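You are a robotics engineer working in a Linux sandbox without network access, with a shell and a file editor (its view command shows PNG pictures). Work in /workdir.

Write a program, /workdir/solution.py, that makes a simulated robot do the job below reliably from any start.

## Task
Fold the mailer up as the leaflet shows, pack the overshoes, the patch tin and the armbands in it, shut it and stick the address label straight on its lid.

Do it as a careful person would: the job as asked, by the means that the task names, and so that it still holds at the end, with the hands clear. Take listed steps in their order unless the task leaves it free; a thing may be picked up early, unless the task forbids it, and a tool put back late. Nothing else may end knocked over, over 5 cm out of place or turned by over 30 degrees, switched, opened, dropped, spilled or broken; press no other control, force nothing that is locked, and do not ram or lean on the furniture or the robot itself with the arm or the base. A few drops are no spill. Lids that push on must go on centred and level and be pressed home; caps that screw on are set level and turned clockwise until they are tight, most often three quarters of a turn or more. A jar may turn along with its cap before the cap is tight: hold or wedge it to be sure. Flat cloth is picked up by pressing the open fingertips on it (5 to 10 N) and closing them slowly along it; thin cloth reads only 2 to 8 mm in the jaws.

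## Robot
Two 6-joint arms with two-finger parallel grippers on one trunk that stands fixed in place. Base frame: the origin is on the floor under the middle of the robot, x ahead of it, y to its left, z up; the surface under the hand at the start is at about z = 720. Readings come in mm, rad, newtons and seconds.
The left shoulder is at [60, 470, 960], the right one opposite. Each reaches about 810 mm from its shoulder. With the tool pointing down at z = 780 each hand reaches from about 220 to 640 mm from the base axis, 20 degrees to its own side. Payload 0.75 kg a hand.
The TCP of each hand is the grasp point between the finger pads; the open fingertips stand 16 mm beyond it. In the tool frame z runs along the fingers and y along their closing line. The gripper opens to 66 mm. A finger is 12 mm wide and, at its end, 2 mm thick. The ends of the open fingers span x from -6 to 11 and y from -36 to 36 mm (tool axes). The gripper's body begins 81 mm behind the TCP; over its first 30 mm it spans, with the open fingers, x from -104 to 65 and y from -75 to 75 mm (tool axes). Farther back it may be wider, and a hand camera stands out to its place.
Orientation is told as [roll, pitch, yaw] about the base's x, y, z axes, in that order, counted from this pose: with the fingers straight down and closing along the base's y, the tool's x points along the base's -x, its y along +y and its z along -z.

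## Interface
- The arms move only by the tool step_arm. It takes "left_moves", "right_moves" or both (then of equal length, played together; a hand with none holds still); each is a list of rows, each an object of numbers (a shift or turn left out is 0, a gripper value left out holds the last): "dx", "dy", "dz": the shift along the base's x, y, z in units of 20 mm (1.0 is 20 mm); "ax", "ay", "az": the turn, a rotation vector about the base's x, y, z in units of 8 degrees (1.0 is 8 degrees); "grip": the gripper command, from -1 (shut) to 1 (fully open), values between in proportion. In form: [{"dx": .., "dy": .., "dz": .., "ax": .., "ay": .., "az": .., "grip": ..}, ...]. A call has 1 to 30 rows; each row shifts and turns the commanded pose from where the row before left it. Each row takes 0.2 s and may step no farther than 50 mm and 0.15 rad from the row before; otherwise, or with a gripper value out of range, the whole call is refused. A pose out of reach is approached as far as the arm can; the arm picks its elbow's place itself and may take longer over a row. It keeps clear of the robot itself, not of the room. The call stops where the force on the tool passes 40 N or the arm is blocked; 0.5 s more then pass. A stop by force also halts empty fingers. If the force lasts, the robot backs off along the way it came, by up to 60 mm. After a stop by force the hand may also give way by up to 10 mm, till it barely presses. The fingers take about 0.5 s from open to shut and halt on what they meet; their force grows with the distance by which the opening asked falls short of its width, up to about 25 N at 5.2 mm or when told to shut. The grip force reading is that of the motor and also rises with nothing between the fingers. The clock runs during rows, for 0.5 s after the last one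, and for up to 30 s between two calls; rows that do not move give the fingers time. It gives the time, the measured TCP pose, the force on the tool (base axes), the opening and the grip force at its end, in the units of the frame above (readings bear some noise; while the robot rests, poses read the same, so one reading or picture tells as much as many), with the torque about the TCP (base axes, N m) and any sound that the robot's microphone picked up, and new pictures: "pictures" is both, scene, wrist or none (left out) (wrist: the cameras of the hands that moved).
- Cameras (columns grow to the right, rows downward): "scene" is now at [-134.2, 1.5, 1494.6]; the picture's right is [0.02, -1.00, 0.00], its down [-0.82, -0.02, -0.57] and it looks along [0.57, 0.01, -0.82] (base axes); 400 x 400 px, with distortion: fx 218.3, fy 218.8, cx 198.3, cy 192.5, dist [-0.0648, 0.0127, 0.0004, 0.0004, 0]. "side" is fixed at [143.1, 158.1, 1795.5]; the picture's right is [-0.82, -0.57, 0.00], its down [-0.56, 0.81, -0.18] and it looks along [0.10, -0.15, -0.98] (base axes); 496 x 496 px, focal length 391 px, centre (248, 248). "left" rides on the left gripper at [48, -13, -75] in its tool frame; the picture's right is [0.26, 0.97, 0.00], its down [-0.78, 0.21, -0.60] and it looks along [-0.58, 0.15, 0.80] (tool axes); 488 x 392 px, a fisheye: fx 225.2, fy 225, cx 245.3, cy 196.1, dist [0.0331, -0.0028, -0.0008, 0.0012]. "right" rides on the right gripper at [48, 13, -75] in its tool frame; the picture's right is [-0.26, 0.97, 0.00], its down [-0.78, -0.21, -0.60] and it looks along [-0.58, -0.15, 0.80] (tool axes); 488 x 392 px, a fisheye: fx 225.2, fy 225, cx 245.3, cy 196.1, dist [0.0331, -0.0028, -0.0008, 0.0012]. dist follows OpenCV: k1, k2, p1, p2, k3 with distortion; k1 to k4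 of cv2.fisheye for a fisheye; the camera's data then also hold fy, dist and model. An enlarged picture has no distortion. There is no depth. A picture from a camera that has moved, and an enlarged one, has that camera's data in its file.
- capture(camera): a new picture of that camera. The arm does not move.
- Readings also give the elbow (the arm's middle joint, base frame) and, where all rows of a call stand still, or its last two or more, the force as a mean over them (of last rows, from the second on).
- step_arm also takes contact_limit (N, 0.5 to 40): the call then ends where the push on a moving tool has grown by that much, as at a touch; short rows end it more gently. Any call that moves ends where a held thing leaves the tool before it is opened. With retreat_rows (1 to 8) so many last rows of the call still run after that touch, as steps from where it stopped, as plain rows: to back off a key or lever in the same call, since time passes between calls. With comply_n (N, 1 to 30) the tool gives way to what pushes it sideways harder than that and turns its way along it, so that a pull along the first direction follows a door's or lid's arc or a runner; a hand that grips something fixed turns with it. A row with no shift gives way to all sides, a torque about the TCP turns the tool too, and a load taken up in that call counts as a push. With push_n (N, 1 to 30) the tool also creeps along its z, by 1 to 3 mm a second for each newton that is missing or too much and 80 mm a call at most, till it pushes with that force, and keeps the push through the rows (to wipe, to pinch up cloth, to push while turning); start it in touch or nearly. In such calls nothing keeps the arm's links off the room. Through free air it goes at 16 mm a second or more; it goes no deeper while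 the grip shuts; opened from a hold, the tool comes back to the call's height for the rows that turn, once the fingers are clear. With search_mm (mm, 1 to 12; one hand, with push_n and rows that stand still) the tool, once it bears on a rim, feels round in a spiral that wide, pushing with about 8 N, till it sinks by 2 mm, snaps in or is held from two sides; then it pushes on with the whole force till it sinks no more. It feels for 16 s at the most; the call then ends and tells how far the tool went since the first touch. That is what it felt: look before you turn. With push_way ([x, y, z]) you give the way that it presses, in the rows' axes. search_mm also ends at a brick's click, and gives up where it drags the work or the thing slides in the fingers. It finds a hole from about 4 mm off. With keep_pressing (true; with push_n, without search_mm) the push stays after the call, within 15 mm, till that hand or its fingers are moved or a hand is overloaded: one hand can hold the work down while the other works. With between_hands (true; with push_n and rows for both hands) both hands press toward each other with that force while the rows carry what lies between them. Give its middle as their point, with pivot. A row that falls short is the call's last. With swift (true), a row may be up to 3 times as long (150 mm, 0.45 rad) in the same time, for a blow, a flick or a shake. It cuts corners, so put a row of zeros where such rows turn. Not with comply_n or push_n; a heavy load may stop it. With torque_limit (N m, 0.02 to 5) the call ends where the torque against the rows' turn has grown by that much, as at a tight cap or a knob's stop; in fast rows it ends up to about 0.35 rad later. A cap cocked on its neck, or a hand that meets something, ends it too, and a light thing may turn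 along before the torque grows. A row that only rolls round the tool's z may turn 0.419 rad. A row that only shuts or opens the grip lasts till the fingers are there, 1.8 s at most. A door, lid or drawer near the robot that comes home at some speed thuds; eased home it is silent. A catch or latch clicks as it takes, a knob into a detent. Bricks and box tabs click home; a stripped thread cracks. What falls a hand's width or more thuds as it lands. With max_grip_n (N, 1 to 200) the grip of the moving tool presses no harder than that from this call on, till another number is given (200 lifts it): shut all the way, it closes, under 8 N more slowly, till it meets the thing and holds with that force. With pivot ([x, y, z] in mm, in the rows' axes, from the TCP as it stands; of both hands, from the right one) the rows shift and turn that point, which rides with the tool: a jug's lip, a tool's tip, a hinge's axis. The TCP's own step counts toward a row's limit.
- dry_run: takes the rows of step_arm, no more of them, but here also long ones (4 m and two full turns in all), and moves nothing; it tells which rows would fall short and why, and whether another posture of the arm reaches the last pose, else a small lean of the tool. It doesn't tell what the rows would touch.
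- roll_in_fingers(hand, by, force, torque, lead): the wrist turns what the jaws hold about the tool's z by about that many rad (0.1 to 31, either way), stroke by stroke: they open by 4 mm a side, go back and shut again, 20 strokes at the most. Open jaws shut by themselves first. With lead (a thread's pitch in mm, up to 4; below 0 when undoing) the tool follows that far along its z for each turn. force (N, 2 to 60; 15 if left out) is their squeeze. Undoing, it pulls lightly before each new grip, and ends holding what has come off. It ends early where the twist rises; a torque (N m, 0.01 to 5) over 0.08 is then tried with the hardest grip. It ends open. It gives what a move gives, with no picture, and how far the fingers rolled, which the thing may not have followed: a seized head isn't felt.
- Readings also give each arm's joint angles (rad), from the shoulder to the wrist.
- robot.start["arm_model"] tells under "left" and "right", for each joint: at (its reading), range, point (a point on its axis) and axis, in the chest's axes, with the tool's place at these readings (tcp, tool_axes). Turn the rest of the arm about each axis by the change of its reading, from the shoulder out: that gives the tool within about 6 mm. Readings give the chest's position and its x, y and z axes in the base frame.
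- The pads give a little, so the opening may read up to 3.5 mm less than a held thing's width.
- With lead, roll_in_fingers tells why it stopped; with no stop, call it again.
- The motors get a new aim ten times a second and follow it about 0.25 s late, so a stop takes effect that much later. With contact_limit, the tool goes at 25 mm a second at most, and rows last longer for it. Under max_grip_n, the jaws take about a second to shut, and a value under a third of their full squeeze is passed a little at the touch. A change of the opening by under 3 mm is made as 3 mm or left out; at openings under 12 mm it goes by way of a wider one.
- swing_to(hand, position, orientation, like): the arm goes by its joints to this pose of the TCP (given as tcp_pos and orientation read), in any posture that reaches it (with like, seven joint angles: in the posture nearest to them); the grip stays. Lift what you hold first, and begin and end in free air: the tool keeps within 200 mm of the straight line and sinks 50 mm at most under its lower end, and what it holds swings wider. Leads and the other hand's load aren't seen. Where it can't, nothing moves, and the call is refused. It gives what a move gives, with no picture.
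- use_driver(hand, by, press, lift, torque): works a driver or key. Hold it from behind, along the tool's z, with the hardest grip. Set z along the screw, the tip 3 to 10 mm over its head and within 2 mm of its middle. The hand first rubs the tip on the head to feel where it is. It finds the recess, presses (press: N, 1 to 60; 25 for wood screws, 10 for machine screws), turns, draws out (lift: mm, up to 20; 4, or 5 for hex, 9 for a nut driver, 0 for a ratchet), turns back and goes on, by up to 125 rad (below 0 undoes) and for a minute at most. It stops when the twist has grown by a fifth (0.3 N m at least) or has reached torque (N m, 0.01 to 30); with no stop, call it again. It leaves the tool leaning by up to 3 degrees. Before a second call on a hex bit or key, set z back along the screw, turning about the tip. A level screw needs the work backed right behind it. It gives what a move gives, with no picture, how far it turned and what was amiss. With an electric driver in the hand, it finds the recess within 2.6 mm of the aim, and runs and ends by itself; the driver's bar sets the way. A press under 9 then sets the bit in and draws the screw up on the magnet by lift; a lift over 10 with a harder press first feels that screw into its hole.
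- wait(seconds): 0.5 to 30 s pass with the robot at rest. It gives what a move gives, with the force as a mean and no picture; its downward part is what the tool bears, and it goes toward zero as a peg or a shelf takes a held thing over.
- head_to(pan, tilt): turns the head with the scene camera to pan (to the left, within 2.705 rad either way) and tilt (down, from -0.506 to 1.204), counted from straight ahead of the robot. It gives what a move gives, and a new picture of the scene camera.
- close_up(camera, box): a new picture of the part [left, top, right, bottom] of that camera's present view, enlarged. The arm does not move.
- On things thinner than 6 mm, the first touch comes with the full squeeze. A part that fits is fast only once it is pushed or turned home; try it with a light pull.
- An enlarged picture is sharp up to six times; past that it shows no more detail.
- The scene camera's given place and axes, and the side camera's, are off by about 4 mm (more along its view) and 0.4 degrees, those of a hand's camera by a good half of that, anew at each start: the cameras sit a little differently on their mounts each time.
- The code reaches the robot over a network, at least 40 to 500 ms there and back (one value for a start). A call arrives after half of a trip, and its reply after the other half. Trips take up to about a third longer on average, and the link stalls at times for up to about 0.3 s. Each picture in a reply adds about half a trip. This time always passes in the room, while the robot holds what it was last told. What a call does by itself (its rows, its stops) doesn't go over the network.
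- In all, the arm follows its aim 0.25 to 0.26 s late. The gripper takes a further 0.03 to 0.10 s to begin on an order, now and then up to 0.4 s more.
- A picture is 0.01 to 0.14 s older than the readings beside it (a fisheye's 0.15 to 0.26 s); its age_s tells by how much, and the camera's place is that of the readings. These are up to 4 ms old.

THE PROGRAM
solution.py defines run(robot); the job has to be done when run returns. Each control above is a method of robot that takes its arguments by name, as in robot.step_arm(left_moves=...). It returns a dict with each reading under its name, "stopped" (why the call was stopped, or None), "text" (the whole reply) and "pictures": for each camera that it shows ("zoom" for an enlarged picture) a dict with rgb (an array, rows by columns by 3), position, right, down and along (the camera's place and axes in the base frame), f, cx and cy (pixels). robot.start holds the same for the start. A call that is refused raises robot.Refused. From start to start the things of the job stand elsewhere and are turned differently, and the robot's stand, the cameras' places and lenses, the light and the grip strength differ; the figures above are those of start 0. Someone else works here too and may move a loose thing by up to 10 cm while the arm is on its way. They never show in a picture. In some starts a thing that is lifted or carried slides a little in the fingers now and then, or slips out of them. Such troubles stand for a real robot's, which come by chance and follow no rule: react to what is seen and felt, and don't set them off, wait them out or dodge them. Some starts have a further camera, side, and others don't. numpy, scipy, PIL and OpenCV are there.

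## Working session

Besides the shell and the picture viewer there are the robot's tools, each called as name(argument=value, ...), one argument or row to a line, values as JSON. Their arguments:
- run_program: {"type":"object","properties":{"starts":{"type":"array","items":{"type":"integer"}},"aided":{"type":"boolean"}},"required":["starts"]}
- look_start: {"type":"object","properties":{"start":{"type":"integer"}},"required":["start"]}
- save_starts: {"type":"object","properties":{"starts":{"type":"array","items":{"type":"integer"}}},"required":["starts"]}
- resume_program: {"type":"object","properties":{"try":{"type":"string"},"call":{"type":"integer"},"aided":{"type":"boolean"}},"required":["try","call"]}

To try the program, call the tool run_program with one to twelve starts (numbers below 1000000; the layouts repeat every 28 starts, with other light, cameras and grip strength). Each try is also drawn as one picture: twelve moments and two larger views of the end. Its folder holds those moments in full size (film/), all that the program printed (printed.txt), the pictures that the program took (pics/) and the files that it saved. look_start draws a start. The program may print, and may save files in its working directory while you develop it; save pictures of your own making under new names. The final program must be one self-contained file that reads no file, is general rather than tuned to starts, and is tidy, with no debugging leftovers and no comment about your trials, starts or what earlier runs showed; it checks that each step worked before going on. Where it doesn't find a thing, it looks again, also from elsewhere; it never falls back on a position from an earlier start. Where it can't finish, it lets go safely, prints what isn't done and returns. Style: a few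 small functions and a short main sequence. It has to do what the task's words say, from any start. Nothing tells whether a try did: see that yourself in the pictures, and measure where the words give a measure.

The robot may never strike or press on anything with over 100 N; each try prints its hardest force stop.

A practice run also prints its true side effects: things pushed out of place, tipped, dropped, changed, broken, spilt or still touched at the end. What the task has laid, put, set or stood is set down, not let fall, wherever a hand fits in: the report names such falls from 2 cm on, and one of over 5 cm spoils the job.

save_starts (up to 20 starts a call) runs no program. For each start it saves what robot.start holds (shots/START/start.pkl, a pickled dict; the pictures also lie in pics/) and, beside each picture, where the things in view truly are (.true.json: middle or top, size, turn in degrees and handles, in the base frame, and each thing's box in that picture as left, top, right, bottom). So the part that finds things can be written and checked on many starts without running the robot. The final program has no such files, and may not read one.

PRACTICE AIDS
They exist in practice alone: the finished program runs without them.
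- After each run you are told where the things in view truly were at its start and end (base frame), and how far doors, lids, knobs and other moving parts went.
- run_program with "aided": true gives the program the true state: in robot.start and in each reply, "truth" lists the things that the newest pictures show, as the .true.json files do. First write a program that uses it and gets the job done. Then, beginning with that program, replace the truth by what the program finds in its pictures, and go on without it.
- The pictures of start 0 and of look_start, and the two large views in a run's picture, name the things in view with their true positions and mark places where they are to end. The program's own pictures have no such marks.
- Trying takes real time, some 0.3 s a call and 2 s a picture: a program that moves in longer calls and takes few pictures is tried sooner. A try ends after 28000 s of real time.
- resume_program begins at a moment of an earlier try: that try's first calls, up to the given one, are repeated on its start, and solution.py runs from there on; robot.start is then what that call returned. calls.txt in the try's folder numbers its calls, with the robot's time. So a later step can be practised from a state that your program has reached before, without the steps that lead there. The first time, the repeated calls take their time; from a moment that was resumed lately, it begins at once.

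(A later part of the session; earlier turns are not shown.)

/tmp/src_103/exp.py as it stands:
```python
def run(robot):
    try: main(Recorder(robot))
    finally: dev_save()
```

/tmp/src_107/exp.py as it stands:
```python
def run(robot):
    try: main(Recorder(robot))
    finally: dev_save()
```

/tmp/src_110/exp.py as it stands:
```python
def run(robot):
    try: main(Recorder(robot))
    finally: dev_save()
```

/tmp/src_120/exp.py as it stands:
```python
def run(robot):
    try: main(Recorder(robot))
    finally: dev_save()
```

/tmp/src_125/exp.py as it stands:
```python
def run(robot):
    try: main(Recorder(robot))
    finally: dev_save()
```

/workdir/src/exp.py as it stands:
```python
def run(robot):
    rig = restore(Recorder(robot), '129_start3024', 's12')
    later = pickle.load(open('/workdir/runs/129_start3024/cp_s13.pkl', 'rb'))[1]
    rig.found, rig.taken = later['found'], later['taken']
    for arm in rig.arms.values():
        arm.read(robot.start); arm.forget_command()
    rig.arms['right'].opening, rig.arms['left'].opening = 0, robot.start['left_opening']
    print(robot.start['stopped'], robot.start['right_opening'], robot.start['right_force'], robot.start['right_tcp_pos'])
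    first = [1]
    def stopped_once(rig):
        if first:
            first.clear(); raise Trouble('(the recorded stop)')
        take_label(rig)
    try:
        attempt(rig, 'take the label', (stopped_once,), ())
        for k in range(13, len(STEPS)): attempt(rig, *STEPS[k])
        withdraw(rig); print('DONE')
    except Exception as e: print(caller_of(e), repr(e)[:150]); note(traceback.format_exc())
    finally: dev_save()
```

resume_program(
  try="127_start3024",
  call=532,
  aided=true,
)

```text
start 3024: the program ran to its end; ended at 1401 s after 98 calls; force stops 1, the hardest at 40 N; side effects: none; picture: runs/130_start3024/film.png
truly, at the start (base frame, mm): mailer middle [258.0, 1.0, 721.0], turned -108.0 degrees; overshoes middle [443.0, 278.0, 737.0], turned -86.0 degrees; mailer inside top [262.0, 0.0, 723.0], turned -108.0 degrees; patch tin middle [421.0, 375.0, 737.0], turned -170.0 degrees; armbands middle [418.0, 454.0, 737.0], turned -165.0 degrees; address label middle [341.0, -360.0, 795.0], turned -108.0 degrees; small order board middle [428.0, 361.0, 724.0], turned -170.0 degrees; mailer back wall middle [339.0, -25.0, 721.0], turned to -0.0 degrees (shut 90.0, open 0.0); mailer right back ear middle [303.0, -133.0, 721.0], turned to 0.0 degrees (shut 90.0, open 0.0); mailer right outer wall middle [219.0, -117.0, 721.0], turned to -0.0 degrees (shut 90.0, open 0.0); mailer lid middle [419.0, -51.0, 721.0], turned to -0.0 degrees (shut 90.0, open 0.0); mailer front wall middle [177.0, 28.0, 721.0], turned to -0.0 degrees (shut 90.0, open 0.0); mailer right wall top middle [208.0, -150.0, 721.0], turned to 0.0 degrees (shut 90.0, open 0.0); mailer right lid wing middle [387.0, -151.0, 721.0], turned to 0.0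 degrees (shut 90.0, open 0.0); mailer right front ear middle [143.0, -80.0, 721.0], turned to -0.0 degrees (shut 90.0, open 0.0); mailer left back ear middle [373.0, 83.0, 721.0], turned to 0.0 degrees (shut 90.0, open 0.0)
truly, at the end (base frame, mm): mailer middle [386.0, 19.0, 721.0], turned -94.0 degrees; mailer inside top [390.0, 19.0, 723.0], turned -94.0 degrees; address label middle [387.0, -1.0, 784.0], turned -95.0 degrees; label feeder middle [382.0, -373.0, 757.0], turned -108.0 degrees; small order board middle [429.0, 361.0, 724.0], turned -170.0 degrees
truly, parts that move: mailer back wall turns from 90 (shut) to 0 (open) degrees: -0 at the start, -0 to 91.2 on the way, 91 at the end; mailer right back ear turns from 90 (shut) to 0 (open) degrees: 0 at the start, 0 to 0 on the way, 0 at the end; mailer right outer wall turns from 90 (shut) to 0 (open) degrees: -0 at the start, -0 to 89.6 on the way, 89.6 at the end; mailer lid turns from 90 (shut) to 0 (open) degrees: -0 at the start, -0 to 91.5 on the way, 91.5 at the end; mailer front wall turns from 90 (shut) to 0 (open) degrees: -0 at the start, -0 to 89.4 on the way, 89.3 at the end; mailer right wall top turns from 90 (shut) to 0 (open) degrees: 0 at the start, 0 to 81.9 on the way, 81.9 at the end; mailer right lid wing turns from 90 (shut) to 0 (open) degrees: 0 at the start, 0 to 89.1 on the way, 89.1 at the end; mailer right front ear turns from 90 (shut) to 0 (open) degrees: -0 at the start, -0 to -0 on the way, -0 at the end
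stopped in row 2 (right hand): the force on the tool passed its limit at 40 N (the readings are from after the stop); the commanded pose is now the measured one 0.0 [-2.7, 2.4, 7.1] [294.6, -380.5, 805.5]
Trying to take the label: (the recorded stop).
DONE
```

```bash
cd /workdir && grep "label\|over\b\|free\|done\|AGAIN" runs/130_start3024/notes.txt | cut -c1-120 | tail -24; python3 tools/mont.py /tmp/p.png 4 400 $(ls runs/130_start3024/pics/*zoom.png | sed -n '1p;2p;3p;4p;5p;7p;9p;$p'); cp src/full.txt src/exp.py && python3 tools/final.py && md5sum solution.py && diff /tmp/clean_125.py solution.py
```

```text
[575] AGAIN attempt:2111>stopped_once:2345 (the recorded stop)
[583] label [ 409.3 -290.4 -123.2    0.    -0. ] -0.07 0.0
[591] label [ 403.1   -6.7 -105.4    0.8  -21. ] 0.67 0.89
[591] label off [  2.   16.  -11.3]
[592] over [([395.0, -4.0, 826.0], -105.0, 22, [813.0, 838.0])] Rwato=82 li=91 Rliwi=89 Rinwa=97 Rouwa=90 tufl=88 frwa=8
[598] label [385.3  -5.1 -96.1  -0.1 -22.8] 0.67 0.9
[598] label off [ 1.7 -1.9 -1.9]
[599] over [([381.0, -3.0, 822.0], -95.0, 23, [808.0, 835.0])] Rwato=82 li=91 Rinwa=97 Rouwa=90 frwa=89 tufl=88 bawa=91 
[607] free [([386.0, -1.0, 787.0], -95.0, 7, [783.0, 791.0])] li=92 Rwato=82 tufl=88 frwa=89 bawa=91 Rliwi=89 Rinwa=97 R
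[612] SEE rub_label [388.  16. -94.] moved [ 0. -0. -0.] err [-0. -2.  0.] doubt 30 lid:93/91.5 flap:90/88.1
[613] label [386.1  -3.7 -95.2   0.   -0. ] 0.85 0.78
[613] label off [-0.2 -1.1 -0.8]
[628] SEE rub_label [387.  17. -95.] moved [-1.  1. -0.] err [ 0. -2.  0.] doubt 30 lid:93/91.5 flap:90/88.1
[629] label [385.   -2.5 -95.3   0.   -0. ] 0.84 0.78
[629] label off [-0.2 -1.5 -0.7]
[644] SEE rub_label [388.  16. -95.] moved [ 1. -1.  0.] err [ 0. -2.  0.] doubt 29 lid:93/91.5 flap:90/88.1
[645] label [385.7  -3.5 -95.5   0.   -0. ] 0.84 0.78
[645] label off [-0.  -1.5 -0.9]
[661] SEE rub_label [388.  16. -95.] moved [ 0. -0. -0.] err [ 0. -2. -0.] doubt 36 lid:93/91.5 flap:90/88.1
[662] done [([387.0, -1.0, 784.0], -95.0, 3, [782.0, 786.0])] Lwato=82 Rwato=82 Louwa=90 Rouwa=90 Lliwi=89 Linwa=98 Rliw
[670] SEE check_label [388.  16. -95.] moved [-0. -0. -0.] err [ 0. -2.  0.] doubt 34 lid:93/91.5 flap:90/88.1
[671] label [386.1  -3.9 -95.5   0.    0. ] 0.85 0.78
[671] label off [-0.2 -1.4 -1. ]
undefined: set()
unused: []
  unused local in dark_to_light {'far'}
  unused local in light_to_dark {'deep'}
2110 lines; longest 145
936fd71154aebb81f9ff5a072c67b4d5  solution.py
224c224
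<         self.found = {}         # where each of the goods was last found
---
>         self.found = {}         # where each of the loose things was last found
1925c1925,1932
< def take_label(rig):
---
> def label_near(rig, place):
>     """The label's place if it lies about here on the feeder, else None."""
>     at = vec(*place[:2], FEEDER_TOP)
>     now = label_in(scene_zoom(rig, at, 90), grid(at, (70, 70), 2, FEEDER_TOP), place[2] + np.arange(-15, 16, 3))
>     return now if now is not None and np.abs(now - place).max() < 10 else None
> 
> 
> def peel_label(rig):
1931,1935d1937
<     def still_there():
<         at = vec(*place[:2], FEEDER_TOP)
<         now = label_in(scene_zoom(rig, at, 90), grid(at, (70, 70), 2, FEEDER_TOP), place[2] + np.arange(-15, 16, 3))
<         return now if now is not None and np.abs(now - place).max() < 10 else None
< 
1944c1946
<         now = still_there()
---
>         now = label_near(rig, place)
1952a1955
>     rig.found["label"], rig.taken["right"] = place, rig.arms["right"].goal
1954d1956
<     taken = rig.arms["right"].goal
1957c1959,1966
<     if still_there() is not None:
---
> 
> 
> def take_label(rig):
>     """Get the label into the right hand; jaws that have been shut on it stay shut unless it is seen on the feeder."""
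>     if not rig.taken:
>         peel_label(rig)
>     if label_near(rig, rig.found["label"]) is not None:
>         rig.taken.clear()
1959d1967
<     rig.taken["right"] = taken
```

View /tmp/p.png

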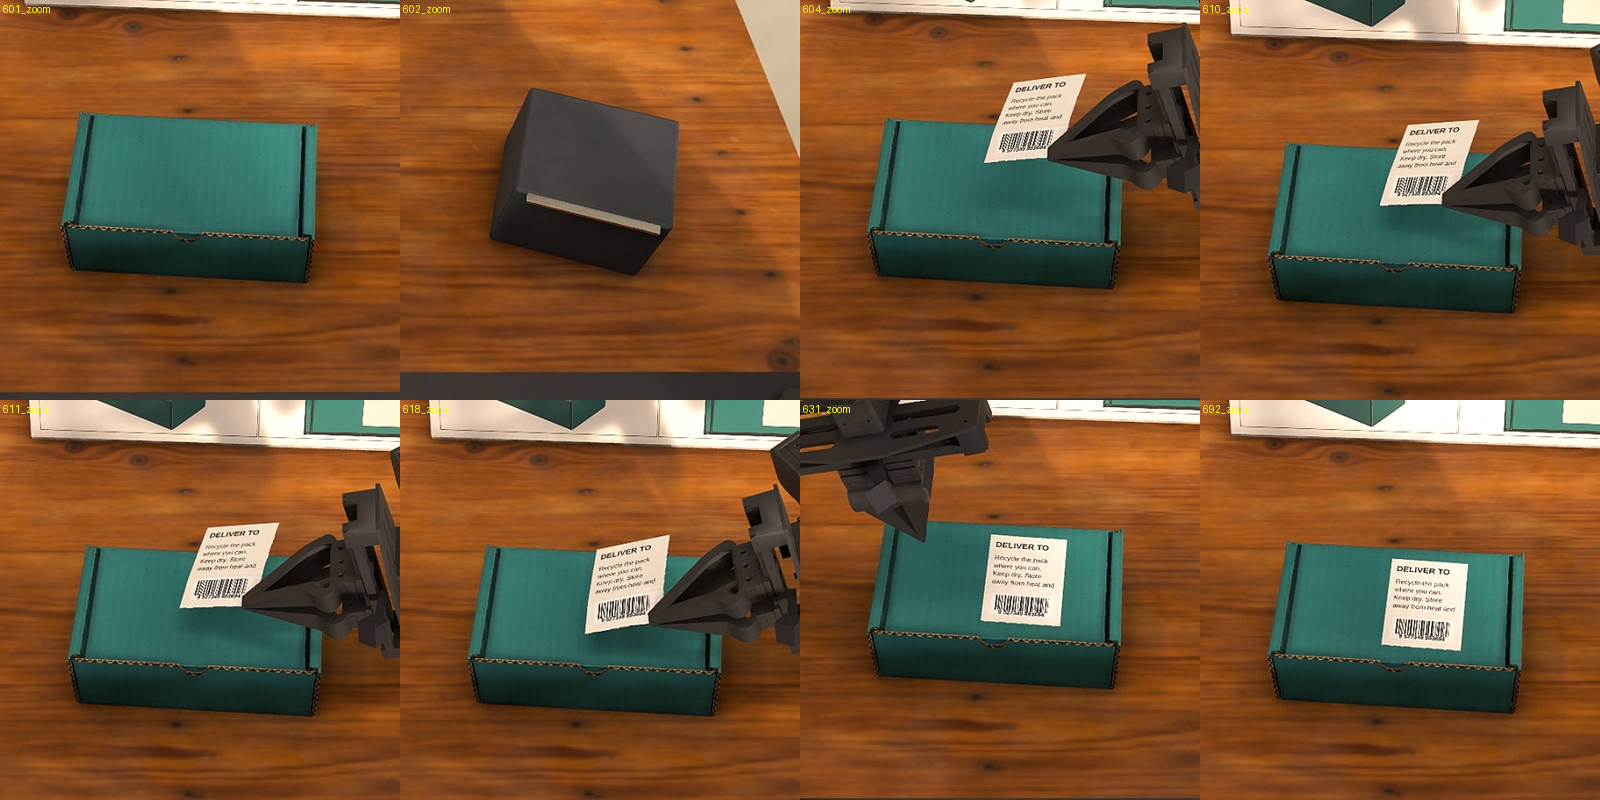

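```bash
cd /workdir && cp solution.py /tmp/clean_131.py
```

```text
(no output)
```

run_program(
  starts=[3033,3034,3035,3036,3037,3038,3039,3040,3041,3042,3043,3044],
)

```text
start 3033: the program ran to its end; ended at 1215 s after 614 calls; force stops 0; side effects: none; picture: runs/131_start3033/film.png
truly, at the start (base frame, mm): mailer middle [333.0, 29.0, 721.0], turned -91.0 degrees; overshoes middle [394.0, 490.0, 737.0], turned 93.0 degrees; mailer inside top [337.0, 29.0, 723.0], turned -91.0 degrees; patch tin middle [415.0, 392.0, 737.0], turned 9.0 degrees; armbands middle [418.0, 314.0, 737.0], turned 14.0 degrees; address label middle [368.0, -263.0, 795.0], turned -118.0 degrees; mailer front wall middle [247.0, 30.0, 721.0], turned to 0.0 degrees (shut 90.0, open 0.0); mailer right front ear middle [247.0, -83.0, 721.0], turned to -0.0 degrees (shut 90.0, open 0.0); mailer right outer wall middle [331.0, -96.0, 721.0], turned to -0.0 degrees (shut 90.0, open 0.0); mailer left front ear middle [250.0, 144.0, 721.0], turned to -0.0 degrees (shut 90.0, open 0.0); mailer back wall middle [418.0, 29.0, 721.0], turned to -0.0 degrees (shut 90.0, open 0.0); mailer left outer wall middle [334.0, 154.0, 721.0], turned to -0.0 degrees (shut 90.0, open 0.0); mailer right wall top middle [331.0, -130.0, 721.0], turned to 0.0 degrees (shut 90.0, open 0.0); mailer right back ear middle [416.0, -85.0, 721.0], turned to 0.0 degrees (shut 90.0, open 0.0); mailer left wall top middle [334.0, 189.0, 721.0], turned to 0.0 degrees (shut 90.0, open 0.0); mailer left back ear middle [418.0, 142.0, 721.0], turned to 0.0 degrees (shut 90.0, open 0.0)
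truly, at the end (base frame, mm): mailer middle [390.0, 11.0, 721.0], turned -91.0 degrees; overshoes middle [395.0, -16.0, 731.0], turned -2.0 degrees; mailer inside top [394.0, 10.0, 723.0], turned -91.0 degrees; patch tin middle [397.0, -21.0, 748.0], turned -51.0 degrees; armbands middle [395.0, 43.0, 731.0], turned -1.0 degrees; address label middle [396.0, -9.0, 784.0], turned -91.0 degrees; small order board middle [408.0, 406.0, 724.0], turned 9.0 degrees; label feeder middle [406.0, -284.0, 757.0], turned -118.0 degrees
truly, parts that move: mailer front wall turns from 90 (shut) to 0 (open) degrees: 0 at the start, 0 to 90.5 on the way, 89.3 at the end; mailer right front ear turns from 90 (shut) to 0 (open) degrees: -0 at the start, -0 to 163.4 on the way, 89.5 at the end; mailer right outer wall turns from 90 (shut) to 0 (open) degrees: -0 at the start, -0 to 90.7 on the way, 89.6 at the end; mailer left front ear turns from 90 (shut) to 0 (open) degrees: -0 at the start, -0 to 162.6 on the way, 89.5 at the end; mailer back wall turns from 90 (shut) to 0 (open) degrees: -0 at the start, -0 to 145.6 on the way, 91.1 at the end; mailer left outer wall turns from 90 (shut) to 0 (open) degrees: -0 at the start, -0 to 91 on the way, 89.6 at the end; mailer right wall top turns from 90 (shut) to 0 (open) degrees: 0 at the start, 0 to 99.3 on the way, 82 at the end; mailer right back ear turns from 90 (shut) to 0 (open) degrees: 0 at the start, -8.4 to 145.5 on the way, 89.5 at the end
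The mailer is folded, packed, shut and labelled.

start 3034: the program ran to its end; ended at 1373 s after 603 calls; force stops 0; side effects: none; picture: runs/131_start3034/film.png
truly, at the start (base frame, mm): mailer middle [272.0, -42.0, 721.0], turned -80.0 degrees; overshoes middle [510.0, 415.0, 737.0], turned 54.0 degrees; mailer inside top [276.0, -41.0, 723.0], turned -80.0 degrees; patch tin middle [465.0, 326.0, 737.0], turned -30.0 degrees; armbands middle [417.0, 263.0, 737.0], turned -25.0 degrees; address label middle [370.0, -368.0, 795.0], turned -74.0 degrees; mailer back wall middle [357.0, -27.0, 721.0], turned to -0.0 degrees (shut 90.0, open 0.0); mailer right back ear middle [375.0, -139.0, 721.0], turned to 0.0 degrees (shut 90.0, open 0.0); mailer lid middle [439.0, -12.0, 721.0], turned to -0.0 degrees (shut 90.0, open 0.0); mailer right outer wall middle [294.0, -165.0, 721.0], turned to -0.0 degrees (shut 90.0, open 0.0); mailer right lid wing middle [458.0, -116.0, 721.0], turned to 0.0 degrees (shut 90.0, open 0.0); mailer left back ear middle [335.0, 85.0, 721.0], turned to 0.0 degrees (shut 90.0, open 0.0); small order board middle [468.0, 341.0, 724.0], turned -30.0 degrees; mailer right wall top middle [300.0, -199.0, 721.0], turned to 0.0 degrees (shut 90.0, open 0.0); mailer left lid wing middle [421.0, 91.0, 721.0], turned to 0.0 degrees (shut 90.0, open 0.0); mailer front wall middle [188.0, -57.0, 721.0], turned to 0.0 degrees (shut 90.0, open 0.0)
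truly, at the end (base frame, mm): mailer middle [393.0, 12.0, 721.0], turned -91.0 degrees; overshoes middle [399.0, -19.0, 731.0], turned 1.0 degrees; mailer inside top [397.0, 12.0, 723.0], turned -91.0 degrees; patch tin middle [396.0, -17.0, 748.0], turned -31.0 degrees; armbands middle [397.0, 38.0, 731.0], turned 178.0 degrees; address label middle [399.0, -7.0, 784.0], turned -91.0 degrees; label feeder middle [411.0, -356.0, 757.0], turned -74.0 degrees; small order board middle [468.0, 341.0, 724.0], turned -30.0 degrees
truly, parts that move: mailer back wall turns from 90 (shut) to 0 (open) degrees: -0 at the start, -0 to 145.3 on the way, 91.1 at the end; mailer right back ear turns from 90 (shut) to 0 (open) degrees: 0 at the start, -8.6 to 152.7 on the way, 89.5 at the end; mailer lid turns from 90 (shut) to 0 (open) degrees: -0 at the start, -3.4 to 91.5 on the way, 91.5 at the end; mailer right outer wall turns from 90 (shut) to 0 (open) degrees: -0 at the start, -0 to 90.7 on the way, 89.6 at the end; mailer right lid wing turns from 90 (shut) to 0 (open) degrees: 0 at the start, -0.1 to 156.5 on the way, 91.6 at the end; mailer left back ear turns from 90 (shut) to 0 (open) degrees: 0 at the start, -20.8 to 154.6 on the way, 89.5 at the end; mailer right wall top turns from 90 (shut) to 0 (open) degrees: 0 at the start, -0.1 to 99.4 on the way, 83.7 at the end; mailer left lid wing turns from 90 (shut) to 0 (open) degrees: 0 at the start, -19 to 154.7 on the way, 90.4 at the end
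The mailer is folded, packed, shut and labelled.

start 3035: the program ran to its end; ended at 1222 s after 618 calls; force stops 0; side effects: none; picture: runs/131_start3035/film.png
truly, at the start (base frame, mm): mailer middle [282.0, 44.0, 721.0], turned -62.0 degrees; overshoes middle [368.0, 354.0, 737.0], turned -172.0 degrees; mailer inside top [286.0, 46.0, 723.0], turned -62.0 degrees; patch tin middle [464.0, 383.0, 737.0], turned 104.0 degrees; armbands middle [543.0, 391.0, 737.0], turned 109.0 degrees; address label middle [412.0, -313.0, 795.0], turned -61.0 degrees; small order board middle [451.0, 374.0, 724.0], turned 104.0 degrees; mailer left lid wing middle [383.0, 217.0, 721.0], turned to 0.0 degrees (shut 90.0, open 0.0); mailer right outer wall middle [341.0, -66.0, 721.0], turned to -0.0 degrees (shut 90.0, open 0.0); mailer left back ear middle [303.0, 184.0, 721.0], turned to 0.0 degrees (shut 90.0, open 0.0); mailer front wall middle [207.0, 4.0, 721.0], turned to 0.0 degrees (shut 90.0, open 0.0); mailer right front ear middle [261.0, -96.0, 721.0], turned to -0.0 degrees (shut 90.0, open 0.0); mailer right wall top middle [357.0, -97.0, 721.0], turned to 0.0 degrees (shut 90.0, open 0.0); mailer back wall middle [358.0, 84.0, 721.0], turned to -0.0 degrees (shut 90.0, open 0.0); mailer left inner wall middle [191.0, 216.0, 721.0], turned to 0.0 degrees (shut 90.0, open 0.0); mailer right back ear middle [410.0, -17.0, 721.0], turned to 0.0 degrees (shut 90.0, open 0.0)
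truly, at the end (base frame, mm): mailer middle [374.0, 4.0, 721.0], turned -92.0 degrees; overshoes middle [379.0, -25.0, 731.0], turned -5.0 degrees; mailer inside top [378.0, 4.0, 723.0], turned -92.0 degrees; patch tin middle [379.0, -29.0, 748.0], turned 72.0 degrees; armbands middle [380.0, 33.0, 731.0], turned -2.0 degrees; address label middle [378.0, -17.0, 784.0], turned -92.0 degrees; small order board middle [451.0, 374.0, 724.0], turned 104.0 degrees; label feeder middle [449.0, -292.0, 757.0], turned -62.0 degrees
truly, parts that move: mailer left lid wing turns from 90 (shut) to 0 (open) degrees: 0 at the start, -18.7 to 151.5 on the way, 89.1 at the end; mailer right outer wall turns from 90 (shut) to 0 (open) degrees: -0 at the start, -0 to 91 on the way, 89.6 at the end; mailer left back ear turns from 90 (shut) to 0 (open) degrees: 0 at the start, -21.6 to 153.3 on the way, 89.5 at the end; mailer front wall turns from 90 (shut) to 0 (open) degrees: 0 at the start, 0 to 90.1 on the way, 89.3 at the end; mailer right front ear turns from 90 (shut) to 0 (open) degrees: -0 at the start, -0 to 162.5 on the way, 89.5 at the end; mailer right wall top turns from 90 (shut) to 0 (open) degrees: 0 at the start, 0 to 99.3 on the way, 81.4 at the end; mailer back wall turns from 90 (shut) to 0 (open) degrees: -0 at the start, -0.1 to 145.6 on the way, 91.1 at the end; mailer left inner wall turns from 90 (shut) to 0 (open) degrees: 0 at the start, 0 to 98.1 on the way, 95.2 at the end
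The mailer is folded, packed, shut and labelled.

start 3036: the program ran to its end; ended at 1189 s after 615 calls; force stops 0; side effects: none; picture: runs/131_start3036/film.png
truly, at the start (base frame, mm): mailer middle [267.0, 29.0, 721.0], turned -75.0 degrees; overshoes middle [443.0, 344.0, 737.0], turned -104.0 degrees; mailer inside top [271.0, 30.0, 723.0], turned -75.0 degrees; patch tin middle [451.0, 443.0, 737.0], turned 172.0 degrees; armbands middle [472.0, 519.0, 737.0], turned 177.0 degrees; address label middle [346.0, -250.0, 795.0], turned -82.0 degrees; small order board middle [454.0, 428.0, 724.0], turned 172.0 degrees; mailer right back ear middle [378.0, -60.0, 721.0], turned to 0.0 degrees (shut 90.0, open 0.0); mailer back wall middle [350.0, 51.0, 721.0], turned to -0.0 degrees (shut 90.0, open 0.0); mailer right outer wall middle [300.0, -92.0, 721.0], turned to -0.0 degrees (shut 90.0, open 0.0); mailer right lid wing middle [458.0, -29.0, 721.0], turned to 0.0 degrees (shut 90.0, open 0.0); mailer right wall top middle [309.0, -126.0, 721.0], turned to 0.0 degrees (shut 90.0, open 0.0); mailer lid middle [431.0, 72.0, 721.0], turned to -0.0 degrees (shut 90.0, open 0.0); mailer right inner wall middle [318.0, -159.0, 721.0], turned to 0.0 degrees (shut 90.0, open 0.0); mailer right front ear middle [216.0, -103.0, 721.0], turned to -0.0 degrees (shut 90.0, open 0.0); mailer front wall middle [185.0, 7.0, 721.0], turned to 0.0 degrees (shut 90.0, open 0.0)
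truly, at the end (base frame, mm): mailer middle [383.0, 34.0, 721.0], turned -91.0 degrees; overshoes middle [384.0, 8.0, 731.0], turned 0.0 degrees; mailer inside top [387.0, 34.0, 723.0], turned -91.0 degrees; patch tin middle [385.0, 6.0, 748.0], turned 111.0 degrees; armbands middle [387.0, 66.0, 731.0], turned -3.0 degrees; address label middle [384.0, 13.0, 784.0], turned -90.0 degrees; small order board middle [454.0, 428.0, 724.0], turned 172.0 degrees; label feeder middle [389.0, -244.0, 757.0], turned -82.0 degrees
truly, parts that move: mailer right back ear turns from 90 (shut) to 0 (open) degrees: 0 at the start, -7.6 to 151.4 on the way, 89.5 at the end; mailer back wall turns from 90 (shut) to 0 (open) degrees: -0 at the start, -0 to 144.9 on the way, 91 at the end; mailer right outer wall turns from 90 (shut) to 0 (open) degrees: -0 at the start, -0 to 90.5 on the way, 89.6 at the end; mailer right lid wing turns from 90 (shut) to 0 (open) degrees: 0 at the start, 0 to 154.9 on the way, 90.2 at the end; mailer right wall top turns from 90 (shut) to 0 (open) degrees: 0 at the start, 0 to 99.4 on the way, 82.9 at the end; mailer lid turns from 90 (shut) to 0 (open) degrees: -0 at the start, -3.3 to 91.5 on the way, 91.5 at the end; mailer right inner wall turns from 90 (shut) to 0 (open) degrees: 0 at the start, -0.1 to 98.8 on the way, 96.4 at the end; mailer right front ear turns from 90 (shut) to 0 (open) degrees: -0 at the start, -5.8 to 161.4 on the way, 89.5 at the end
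The mailer is folded, packed, shut and labelled.

start 3037: the program ran to its end; ended at 1168 s after 610 calls; force stops 0; side effects: none; picture: runs/131_start3037/film.png
truly, at the start (base frame, mm): mailer middle [285.0, 41.0, 721.0], turned -93.0 degrees; overshoes middle [239.0, 368.0, 737.0], turned 164.0 degrees; mailer inside top [289.0, 41.0, 723.0], turned -93.0 degrees; patch tin middle [339.0, 357.0, 737.0], turned 80.0 degrees; armbands middle [414.0, 334.0, 737.0], turned 85.0 degrees; address label middle [380.0, -321.0, 795.0], turned -60.0 degrees; mailer back wall middle [371.0, 37.0, 721.0], turned to -0.0 degrees (shut 90.0, open 0.0); mailer right back ear middle [364.0, -77.0, 721.0], turned to 0.0 degrees (shut 90.0, open 0.0); mailer lid middle [455.0, 33.0, 721.0], turned to -0.0 degrees (shut 90.0, open 0.0); mailer right outer wall middle [279.0, -84.0, 721.0], turned to -0.0 degrees (shut 90.0, open 0.0); mailer right lid wing middle [449.0, -72.0, 721.0], turned to 0.0 degrees (shut 90.0, open 0.0); mailer left back ear middle [375.0, 151.0, 721.0], turned to 0.0 degrees (shut 90.0, open 0.0); mailer right wall top middle [277.0, -118.0, 721.0], turned to 0.0 degrees (shut 90.0, open 0.0); mailer front wall middle [200.0, 46.0, 721.0], turned to 0.0 degrees (shut 90.0, open 0.0); mailer left outer wall middle [292.0, 166.0, 721.0], turned to -0.0 degrees (shut 90.0, open 0.0); mailer left lid wing middle [460.0, 138.0, 721.0], turned to 0.0 degrees (shut 90.0, open 0.0)
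truly, at the end (base frame, mm): mailer middle [384.0, 10.0, 721.0], turned -92.0 degrees; overshoes middle [386.0, -16.0, 731.0], turned -3.0 degrees; mailer inside top [388.0, 10.0, 723.0], turned -92.0 degrees; patch tin middle [388.0, -22.0, 748.0], turned 15.0 degrees; armbands middle [384.0, 43.0, 731.0], turned -3.0 degrees; address label middle [387.0, -12.0, 784.0], turned -92.0 degrees; small order board middle [323.0, 354.0, 724.0], turned 80.0 degrees; label feeder middle [417.0, -299.0, 757.0], turned -60.0 degrees
truly, parts that move: mailer back wall turns from 90 (shut) to 0 (open) degrees: -0 at the start, -0 to 143.2 on the way, 91.1 at the end; mailer right back ear turns from 90 (shut) to 0 (open) degrees: 0 at the start, -1.6 to 146.3 on the way, 89.5 at the end; mailer lid turns from 90 (shut) to 0 (open) degrees: -0 at the start, -3.2 to 91.5 on the way, 91.4 at the end; mailer right outer wall turns from 90 (shut) to 0 (open) degrees: -0 at the start, -0 to 90.6 on the way, 89.6 at the end; mailer right lid wing turns from 90 (shut) to 0 (open) degrees: 0 at the start, 0 to 157.8 on the way, 92 at the end; mailer left back ear turns from 90 (shut) to 0 (open) degrees: 0 at the start, -14.7 to 155.2 on the way, 89.5 at the end; mailer right wall top turns from 90 (shut) to 0 (open) degrees: 0 at the start, 0 to 99.1 on the way, 80.9 at the end; mailer front wall turns from 90 (shut) to 0 (open) degrees: 0 at the start, 0 to 90.8 on the way, 89.3 at the end
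The mailer is folded, packed, shut and labelled.

start 3038: the program ran to its end; ended at 1194 s after 605 calls; force stops 0; side effects: none; picture: runs/131_start3038/film.png
truly, at the start (base frame, mm): mailer middle [302.0, 36.0, 721.0], turned -95.0 degrees; overshoes middle [413.0, 337.0, 737.0], turned -113.0 degrees; mailer inside top [306.0, 36.0, 723.0], turned -95.0 degrees; patch tin middle [437.0, 434.0, 737.0], turned 163.0 degrees; armbands middle [469.0, 506.0, 737.0], turned 168.0 degrees; address label middle [339.0, -334.0, 795.0], turned -117.0 degrees; small order board middle [437.0, 418.0, 724.0], turned 163.0 degrees; mailer left inner wall middle [317.0, 230.0, 721.0], turned to 0.0 degrees (shut 90.0, open 0.0); mailer front wall middle [217.0, 43.0, 721.0], turned to -0.0 degrees (shut 90.0, open 0.0); mailer right outer wall middle [292.0, -88.0, 721.0], turned to -0.0 degrees (shut 90.0, open 0.0); mailer back wall middle [387.0, 29.0, 721.0], turned to -0.0 degrees (shut 90.0, open 0.0); mailer right front ear middle [209.0, -70.0, 721.0], turned to -0.0 degrees (shut 90.0, open 0.0); mailer left wall top middle [315.0, 196.0, 721.0], turned to 0.0 degrees (shut 90.0, open 0.0); mailer right back ear middle [376.0, -84.0, 721.0], turned to 0.0 degrees (shut 90.0, open 0.0); mailer right wall top middle [289.0, -123.0, 721.0], turned to 0.0 degrees (shut 90.0, open 0.0); mailer left outer wall middle [312.0, 161.0, 721.0], turned to -0.0 degrees (shut 90.0, open 0.0)
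truly, at the end (base frame, mm): mailer middle [384.0, 7.0, 721.0], turned -91.0 degrees; overshoes middle [391.0, -18.0, 731.0], turned 178.0 degrees; patch tin middle [394.0, -16.0, 748.0], turned 103.0 degrees; armbands middle [389.0, 48.0, 731.0], turned 0.0 degrees; address label middle [385.0, -13.0, 784.0], turned -91.0 degrees; label feeder middle [378.0, -353.0, 757.0], turned -117.0 degrees; small order board middle [437.0, 418.0, 724.0], turned 163.0 degrees
truly, parts that move: mailer left inner wall turns from 90 (shut) to 0 (open) degrees: 0 at the start, 0 to 98.6 on the way, 95 at the end; mailer front wall turns from 90 (shut) to 0 (open) degrees: -0 at the start, -0 to 89.9 on the way, 89.3 at the end; mailer right outer wall turns from 90 (shut) to 0 (open) degrees: -0 at the start, -0 to 90.7 on the way, 89.6 at the end; mailer back wall turns from 90 (shut) to 0 (open) degrees: -0 at the start, -0 to 144.4 on the way, 91.1 at the end; mailer right front ear turns from 90 (shut) to 0 (open) degrees: -0 at the start, -0 to 160.1 on the way, 89.5 at the end; mailer left wall top turns from 90 (shut) to 0 (open) degrees: 0 at the start, 0 to 94.7 on the way, 84.3 at the end; mailer right back ear turns from 90 (shut) to 0 (open) degrees: 0 at the start, -7.1 to 156.2 on the way, 89.5 at the end; mailer right wall top turns from 90 (shut) to 0 (open) degrees: 0 at the start, 0 to 99.1 on the way, 85.3 at the end
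The mailer is folded, packed, shut and labelled.

start 3039: the program ran to its end; ended at 1267 s after 609 calls; force stops 0; side effects: none; picture: runs/131_start3039/film.png
truly, at the start (base frame, mm): mailer middle [268.0, -32.0, 721.0], turned -112.0 degrees; overshoes middle [333.0, 418.0, 737.0], turned 141.0 degrees; mailer inside top [272.0, -33.0, 723.0], turned -112.0 degrees; patch tin middle [420.0, 368.0, 737.0], turned 57.0 degrees; armbands middle [480.0, 317.0, 737.0], turned 62.0 degrees; address label middle [322.0, -405.0, 795.0], turned -121.0 degrees; small order board middle [404.0, 372.0, 724.0], turned 57.0 degrees; mailer back wall middle [347.0, -63.0, 721.0], turned to -0.0 degrees (shut 90.0, open 0.0); mailer front wall middle [189.0, 0.0, 721.0], turned to 0.0 degrees (shut 90.0, open 0.0); mailer right outer wall middle [222.0, -148.0, 721.0], turned to -0.0 degrees (shut 90.0, open 0.0); mailer left outer wall middle [314.0, 85.0, 721.0], turned to -0.0 degrees (shut 90.0, open 0.0); mailer right back ear middle [304.0, -168.0, 721.0], turned to 0.0 degrees (shut 90.0, open 0.0); mailer left back ear middle [388.0, 43.0, 721.0], turned to 0.0 degrees (shut 90.0, open 0.0); mailer lid middle [425.0, -94.0, 721.0], turned to -0.0 degrees (shut 90.0, open 0.0); mailer right front ear middle [148.0, -106.0, 721.0], turned to -0.0 degrees (shut 90.0, open 0.0); mailer left front ear middle [231.0, 105.0, 721.0], turned to -0.0 degrees (shut 90.0, open 0.0)
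truly, at the end (base frame, mm): mailer middle [382.0, 27.0, 721.0], turned -89.0 degrees; overshoes middle [386.0, -1.0, 731.0], turned -1.0 degrees; mailer inside top [386.0, 27.0, 723.0], turned -89.0 degrees; patch tin middle [384.0, -6.0, 748.0], turned 26.0 degrees; armbands middle [384.0, 60.0, 731.0], turned -180.0 degrees; address label middle [382.0, 5.0, 784.0], turned -88.0 degrees; label feeder middle [359.0, -427.0, 757.0], turned -121.0 degrees; small order board middle [404.0, 372.0, 724.0], turned 57.0 degrees
truly, parts that move: mailer back wall turns from 90 (shut) to 0 (open) degrees: -0 at the start, -0 to 144.2 on the way, 91.1 at the end; mailer front wall turns from 90 (shut) to 0 (open) degrees: 0 at the start, 0 to 90.2 on the way, 89.3 at the end; mailer right outer wall turns from 90 (shut) to 0 (open) degrees: -0 at the start, -0 to 90.5 on the way, 89.6 at the end; mailer left outer wall turns from 90 (shut) to 0 (open) degrees: -0 at the start, -0 to 92.4 on the way, 89.6 at the end; mailer right back ear turns from 90 (shut) to 0 (open) degrees: 0 at the start, -6.4 to 151.1 on the way, 89.5 at the end; mailer left back ear turns from 90 (shut) to 0 (open) degrees: 0 at the start, -18 to 151.2 on the way, 89.5 at the end; mailer lid turns from 90 (shut) to 0 (open) degrees: -0 at the start, -3.3 to 91.5 on the way, 91.5 at the end; mailer right front ear turns from 90 (shut) to 0 (open) degrees: -0 at the start, -0 to 162.2 on the way, 89.5 at the end
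The mailer is folded, packed, shut and labelled.

start 3040: the program ran to its end; ended at 1234 s after 617 calls; force stops 0; side effects: none; picture: runs/131_start3040/film.png
truly, at the start (base frame, mm): mailer middle [269.0, -24.0, 721.0], turned -122.0 degrees; overshoes middle [357.0, 317.0, 737.0], turned -155.0 degrees; mailer inside top [273.0, -26.0, 723.0], turned -122.0 degrees; patch tin middle [440.0, 373.0, 737.0], turned 121.0 degrees; armbands middle [512.0, 404.0, 737.0], turned 126.0 degrees; address label middle [359.0, -361.0, 795.0], turned -84.0 degrees; mailer back wall middle [342.0, -69.0, 721.0], turned to -0.0 degrees (shut 90.0, open 0.0); mailer left back ear middle [401.0, 28.0, 721.0], turned to 0.0 degrees (shut 90.0, open 0.0); mailer lid middle [413.0, -114.0, 721.0], turned to -0.0 degrees (shut 90.0, open 0.0); mailer left outer wall middle [336.0, 82.0, 721.0], turned to -0.0 degrees (shut 90.0, open 0.0); mailer left lid wing middle [469.0, -25.0, 721.0], turned to 0.0 degrees (shut 90.0, open 0.0); mailer left wall top middle [354.0, 112.0, 721.0], turned to 0.0 degrees (shut 90.0, open 0.0); mailer right back ear middle [280.0, -165.0, 721.0], turned to 0.0 degrees (shut 90.0, open 0.0); mailer front wall middle [197.0, 21.0, 721.0], turned to 0.0 degrees (shut 90.0, open 0.0); mailer right lid wing middle [357.0, -203.0, 721.0], turned to 0.0 degrees (shut 90.0, open 0.0); mailer left inner wall middle [372.0, 141.0, 721.0], turned to 0.0 degrees (shut 90.0, open 0.0)
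truly, at the end (base frame, mm): mailer middle [379.0, 11.0, 721.0], turned -89.0 degrees; overshoes middle [386.0, -19.0, 731.0], turned -1.0 degrees; mailer inside top [383.0, 11.0, 723.0], turned -89.0 degrees; patch tin middle [386.0, -19.0, 748.0], turned 90.0 degrees; armbands middle [384.0, 41.0, 731.0], turned 3.0 degrees; address label middle [385.0, -9.0, 784.0], turned -89.0 degrees; label feeder middle [401.0, -356.0, 757.0], turned -85.0 degrees; small order board middle [430.0, 361.0, 724.0], turned 121.0 degrees
truly, parts that move: mailer back wall turns from 90 (shut) to 0 (open) degrees: -0 at the start, -0 to 144.6 on the way, 91.1 at the end; mailer left back ear turns from 90 (shut) to 0 (open) degrees: 0 at the start, -19 to 149 on the way, 89.5 at the end; mailer lid turns from 90 (shut) to 0 (open) degrees: -0 at the start, -3.2 to 91.5 on the way, 91.5 at the end; mailer left outer wall turns from 90 (shut) to 0 (open) degrees: -0 at the start, -0 to 93.3 on the way, 89.6 at the end; mailer left lid wing turns from 90 (shut) to 0 (open) degrees: 0 at the start, -18.7 to 156.5 on the way, 91.2 at the end; mailer left wall top turns from 90 (shut) to 0 (open) degrees: 0 at the start, 0 to 91.3 on the way, 84.1 at the end; mailer right back ear turns from 90 (shut) to 0 (open) degrees: 0 at the start, -7.5 to 151.7 on the way, 89.5 at the end; mailer front wall turns from 90 (shut) to 0 (open) degrees: 0 at the start, 0 to 90 on the way, 89.4 at the end
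The mailer is folded, packed, shut and labelled.

start 3041: the program ran to its end; ended at 1229 s after 625 calls; force stops 0; side effects: none; picture: runs/131_start3041/film.png
truly, at the start (base frame, mm): mailer middle [283.0, 107.0, 721.0], turned -68.0 degrees; overshoes middle [519.0, 462.0, 737.0], turned -37.0 degrees; mailer inside top [287.0, 108.0, 723.0], turned -68.0 degrees; patch tin middle [431.0, 510.0, 737.0], turned -121.0 degrees; armbands middle [369.0, 560.0, 737.0], turned -116.0 degrees; address label middle [376.0, -264.0, 795.0], turned -73.0 degrees; mailer right outer wall middle [330.0, -9.0, 721.0], turned to -0.0 degrees (shut 90.0, open 0.0); mailer right back ear middle [404.0, 33.0, 721.0], turned to 0.0 degrees (shut 90.0, open 0.0); mailer right wall top middle [343.0, -42.0, 721.0], turned to 0.0 degrees (shut 90.0, open 0.0); mailer right inner wall middle [356.0, -73.0, 721.0], turned to 0.0 degrees (shut 90.0, open 0.0); mailer right front ear middle [248.0, -30.0, 721.0], turned to -0.0 degrees (shut 90.0, open 0.0); mailer back wall middle [363.0, 139.0, 721.0], turned to -0.0 degrees (shut 90.0, open 0.0); small order board middle [446.0, 507.0, 724.0], turned -121.0 degrees; mailer right lid wing middle [480.0, 72.0, 721.0], turned to 0.0 degrees (shut 90.0, open 0.0); mailer front wall middle [204.0, 75.0, 721.0], turned to 0.0 degrees (shut 90.0, open 0.0); mailer lid middle [441.0, 170.0, 721.0], turned to -0.0 degrees (shut 90.0, open 0.0)
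truly, at the end (base frame, mm): mailer middle [393.0, 27.0, 721.0], turned -92.0 degrees; overshoes middle [394.0, 0.0, 731.0], turned 177.0 degrees; mailer inside top [397.0, 27.0, 723.0], turned -92.0 degrees; patch tin middle [395.0, -5.0, 748.0], turned 176.0 degrees; armbands middle [402.0, 57.0, 731.0], turned 177.0 degrees; address label middle [390.0, 4.0, 784.0], turned -93.0 degrees; small order board middle [446.0, 507.0, 724.0], turned -121.0 degrees; label feeder middle [417.0, -251.0, 757.0], turned -73.0 degrees
truly, parts that move: mailer right outer wall turns from 90 (shut) to 0 (open) degrees: -0 at the start, -0 to 90.5 on the way, 89.6 at the end; mailer right back ear turns from 90 (shut) to 0 (open) degrees: 0 at the start, -1.6 to 148.1 on the way, 89.5 at the end; mailer right wall top turns from 90 (shut) to 0 (open) degrees: 0 at the start, 0 to 99.4 on the way, 85.9 at the end; mailer right inner wall turns from 90 (shut) to 0 (open) degrees: 0 at the start, -0.1 to 103.1 on the way, 93.4 at the end; mailer right front ear turns from 90 (shut) to 0 (open) degrees: -0 at the start, -0 to 160.9 on the way, 89.5 at the end; mailer back wall turns from 90 (shut) to 0 (open) degrees: -0 at the start, -0 to 143.1 on the way, 91 at the end; mailer right lid wing turns from 90 (shut) to 0 (open) degrees: 0 at the start, 0 to 154.5 on the way, 90.1 at the end; mailer front wall turns from 90 (shut) to 0 (open) degrees: 0 at the start, 0 to 89.7 on the way, 89.4 at the end
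Trying to pack the armbands: the hand does not see the armbands where the head did.
The mailer is folded, packed, shut and labelled.

start 3042: the program ran to its end; ended at 1186 s after 596 calls; force stops 0; side effects: none; picture: runs/131_start3042/film.png
truly, at the start (base frame, mm): mailer middle [314.0, 136.0, 721.0], turned -84.0 degrees; overshoes middle [602.0, 455.0, 737.0], turned -22.0 degrees; mailer inside top [318.0, 136.0, 723.0], turned -84.0 degrees; patch tin middle [504.0, 477.0, 737.0], turned -106.0 degrees; armbands middle [432.0, 507.0, 737.0], turned -101.0 degrees; address label middle [462.0, -230.0, 795.0], turned -111.0 degrees; mailer right outer wall middle [327.0, 12.0, 721.0], turned to -0.0 degrees (shut 90.0, open 0.0); mailer right front ear middle [242.0, 14.0, 721.0], turned to -0.0 degrees (shut 90.0, open 0.0); mailer right wall top middle [330.0, -23.0, 721.0], turned to 0.0 degrees (shut 90.0, open 0.0); mailer front wall middle [229.0, 127.0, 721.0], turned to 0.0 degrees (shut 90.0, open 0.0); mailer right inner wall middle [334.0, -57.0, 721.0], turned to 0.0 degrees (shut 90.0, open 0.0); mailer right back ear middle [409.0, 31.0, 721.0], turned to 0.0 degrees (shut 90.0, open 0.0); mailer back wall middle [399.0, 145.0, 721.0], turned to -0.0 degrees (shut 90.0, open 0.0); mailer right lid wing middle [494.0, 48.0, 721.0], turned to 0.0 degrees (shut 90.0, open 0.0); mailer left front ear middle [219.0, 241.0, 721.0], turned to -0.0 degrees (shut 90.0, open 0.0); mailer left outer wall middle [302.0, 260.0, 721.0], turned to -0.0 degrees (shut 90.0, open 0.0)
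truly, at the end (base frame, mm): mailer middle [383.0, 16.0, 721.0], turned -89.0 degrees; overshoes middle [389.0, -12.0, 731.0], turned -2.0 degrees; mailer inside top [387.0, 16.0, 723.0], turned -89.0 degrees; patch tin middle [390.0, -17.0, 748.0], turned -135.0 degrees; armbands middle [392.0, 45.0, 731.0], turned -179.0 degrees; address label middle [386.0, -4.0, 784.0], turned -89.0 degrees; small order board middle [520.0, 478.0, 724.0], turned -106.0 degrees; label feeder middle [503.0, -244.0, 757.0], turned -111.0 degrees
truly, parts that move: mailer right outer wall turns from 90 (shut) to 0 (open) degrees: -0 at the start, -0 to 90.5 on the way, 89.6 at the end; mailer right front ear turns from 90 (shut) to 0 (open) degrees: -0 at the start, -1.4 to 157.3 on the way, 89.5 at the end; mailer right wall top turns from 90 (shut) to 0 (open) degrees: 0 at the start, -0.1 to 99.5 on the way, 82.6 at the end; mailer front wall turns from 90 (shut) to 0 (open) degrees: 0 at the start, 0 to 89.9 on the way, 89.3 at the end; mailer right inner wall turns from 90 (shut) to 0 (open) degrees: 0 at the start, -0.2 to 98.5 on the way, 96.7 at the end; mailer right back ear turns from 90 (shut) to 0 (open) degrees: 0 at the start, -8 to 151.2 on the way, 89.5 at the end; mailer back wall turns from 90 (shut) to 0 (open) degrees: -0 at the start, -0 to 145 on the way, 91.1 at the end; mailer right lid wing turns from 90 (shut) to 0 (open) degrees: 0 at the start, -0.1 to 153.9 on the way, 89.6 at the end
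The mailer is folded, packed, shut and labelled.

start 3043: the program ran to its end; ended at 1407 s after 615 calls; force stops 0; side effects: none; picture: runs/131_start3043/film.png
truly, at the start (base frame, mm): mailer middle [250.0, 48.0, 721.0], turned -95.0 degrees; overshoes middle [507.0, 448.0, 737.0], turned -9.0 degrees; mailer inside top [254.0, 48.0, 723.0], turned -95.0 degrees; patch tin middle [407.0, 449.0, 737.0], turned -93.0 degrees; armbands middle [330.0, 464.0, 737.0], turned -88.0 degrees; address label middle [312.0, -262.0, 795.0], turned -105.0 degrees; mailer back wall middle [335.0, 41.0, 721.0], turned to -0.0 degrees (shut 90.0, open 0.0); mailer right back ear middle [324.0, -72.0, 721.0], turned to 0.0 degrees (shut 90.0, open 0.0); mailer right outer wall middle [239.0, -76.0, 721.0], turned to -0.0 degrees (shut 90.0, open 0.0); mailer front wall middle [165.0, 55.0, 721.0], turned to -0.0 degrees (shut 90.0, open 0.0); mailer lid middle [418.0, 34.0, 721.0], turned to -0.0 degrees (shut 90.0, open 0.0); mailer left back ear middle [343.0, 155.0, 721.0], turned to 0.0 degrees (shut 90.0, open 0.0); mailer left outer wall middle [260.0, 173.0, 721.0], turned to -0.0 degrees (shut 90.0, open 0.0); mailer right wall top middle [237.0, -111.0, 721.0], turned to 0.0 degrees (shut 90.0, open 0.0); mailer right front ear middle [156.0, -58.0, 721.0], turned to -0.0 degrees (shut 90.0, open 0.0); mailer right lid wing middle [410.0, -71.0, 721.0], turned to 0.0 degrees (shut 90.0, open 0.0)
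truly, at the end (base frame, mm): mailer middle [384.0, 20.0, 721.0], turned -91.0 degrees; overshoes middle [387.0, -8.0, 731.0], turned 177.0 degrees; mailer inside top [388.0, 19.0, 723.0], turned -91.0 degrees; patch tin middle [388.0, -10.0, 748.0], turned -155.0 degrees; armbands middle [389.0, 48.0, 731.0], turned 179.0 degrees; address label middle [389.0, 0.0, 784.0], turned -91.0 degrees; small order board middle [422.0, 453.0, 724.0], turned -93.0 degrees; label feeder middle [353.0, -273.0, 757.0], turned -105.0 degrees
truly, parts that move: mailer back wall turns from 90 (shut) to 0 (open) degrees: -0 at the start, -0 to 146 on the way, 91.1 at the end; mailer right back ear turns from 90 (shut) to 0 (open) degrees: 0 at the start, -9.6 to 151.6 on the way, 89.5 at the end; mailer right outer wall turns from 90 (shut) to 0 (open) degrees: -0 at the start, -1.1 to 90.5 on the way, 89.6 at the end; mailer front wall turns from 90 (shut) to 0 (open) degrees: -0 at the start, -0 to 89.9 on the way, 89.3 at the end; mailer lid turns from 90 (shut) to 0 (open) degrees: -0 at the start, -3.1 to 91.5 on the way, 91.4 at the end; mailer left back ear turns from 90 (shut) to 0 (open) degrees: 0 at the start, -22.7 to 152.8 on the way, 89.5 at the end; mailer left outer wall turns from 90 (shut) to 0 (open) degrees: -0 at the start, -0 to 93.2 on the way, 89.6 at the end; mailer right wall top turns from 90 (shut) to 0 (open) degrees: 0 at the start, 0 to 99.4 on the way, 84.3 at the end
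The mailer is folded, packed, shut and labelled.

start 3044: the program ran to its end; ended at 1208 s after 616 calls; force stops 0; side effects: none; picture: runs/131_start3044/film.png
truly, at the start (base frame, mm): mailer middle [302.0, -63.0, 721.0], turned -109.0 degrees; overshoes middle [413.0, 260.0, 737.0], turned -152.0 degrees; mailer inside top [306.0, -64.0, 723.0], turned -109.0 degrees; patch tin middle [494.0, 320.0, 737.0], turned 124.0 degrees; armbands middle [564.0, 354.0, 737.0], turned 129.0 degrees; address label middle [402.0, -432.0, 795.0], turned -129.0 degrees; mailer back wall middle [383.0, -91.0, 721.0], turned to -0.0 degrees (shut 90.0, open 0.0); mailer lid middle [462.0, -119.0, 721.0], turned to -0.0 degrees (shut 90.0, open 0.0); small order board middle [484.0, 307.0, 724.0], turned 124.0 degrees; mailer right back ear middle [344.0, -198.0, 721.0], turned to 0.0 degrees (shut 90.0, open 0.0); mailer right lid wing middle [428.0, -218.0, 721.0], turned to 0.0 degrees (shut 90.0, open 0.0); mailer left back ear middle [419.0, 16.0, 721.0], turned to 0.0 degrees (shut 90.0, open 0.0); mailer left lid wing middle [497.0, -20.0, 721.0], turned to 0.0 degrees (shut 90.0, open 0.0); mailer tuck flap middle [538.0, -146.0, 721.0], turned to -0.0 degrees (shut 90.0, open 0.0); mailer right outer wall middle [261.0, -181.0, 721.0], turned to -0.0 degrees (shut 90.0, open 0.0); mailer right wall top middle [250.0, -214.0, 721.0], turned to 0.0 degrees (shut 90.0, open 0.0)
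truly, at the end (base frame, mm): mailer middle [383.0, 0.0, 721.0], turned -89.0 degrees; overshoes middle [388.0, -28.0, 731.0], turned -180.0 degrees; mailer inside top [387.0, 0.0, 723.0], turned -89.0 degrees; patch tin middle [389.0, -29.0, 748.0], turned 121.0 degrees; armbands middle [384.0, 33.0, 731.0], turned 1.0 degrees; address label middle [386.0, -21.0, 784.0], turned -89.0 degrees; label feeder middle [435.0, -459.0, 757.0], turned -129.0 degrees; small order board middle [484.0, 307.0, 724.0], turned 124.0 degrees
truly, parts that move: mailer back wall turns from 90 (shut) to 0 (open) degrees: -0 at the start, -0 to 144.5 on the way, 91.1 at the end; mailer lid turns from 90 (shut) to 0 (open) degrees: -0 at the start, -3.1 to 91.5 on the way, 91.5 at the end; mailer right back ear turns from 90 (shut) to 0 (open) degrees: 0 at the start, -7.2 to 150.5 on the way, 89.5 at the end; mailer right lid wing turns from 90 (shut) to 0 (open) degrees: 0 at the start, 0 to 153.4 on the way, 89.5 at the end; mailer left back ear turns from 90 (shut) to 0 (open) degrees: 0 at the start, -18.7 to 150.9 on the way, 89.5 at the end; mailer left lid wing turns from 90 (shut) to 0 (open) degrees: 0 at the start, -19.5 to 148.5 on the way, 89.1 at the end; mailer tuck flap turns from 90 (shut) to 0 (open) degrees: -0 at the start, -0 to 132 on the way, 88.1 at the end; mailer right outer wall turns from 90 (shut) to 0 (open) degrees: -0 at the start, -0 to 90.5 on the way, 89.6 at the end
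Trying to pack the patch tin: the hand does not see the patch tin where the head did.
The mailer is folded, packed, shut and labelled.
```

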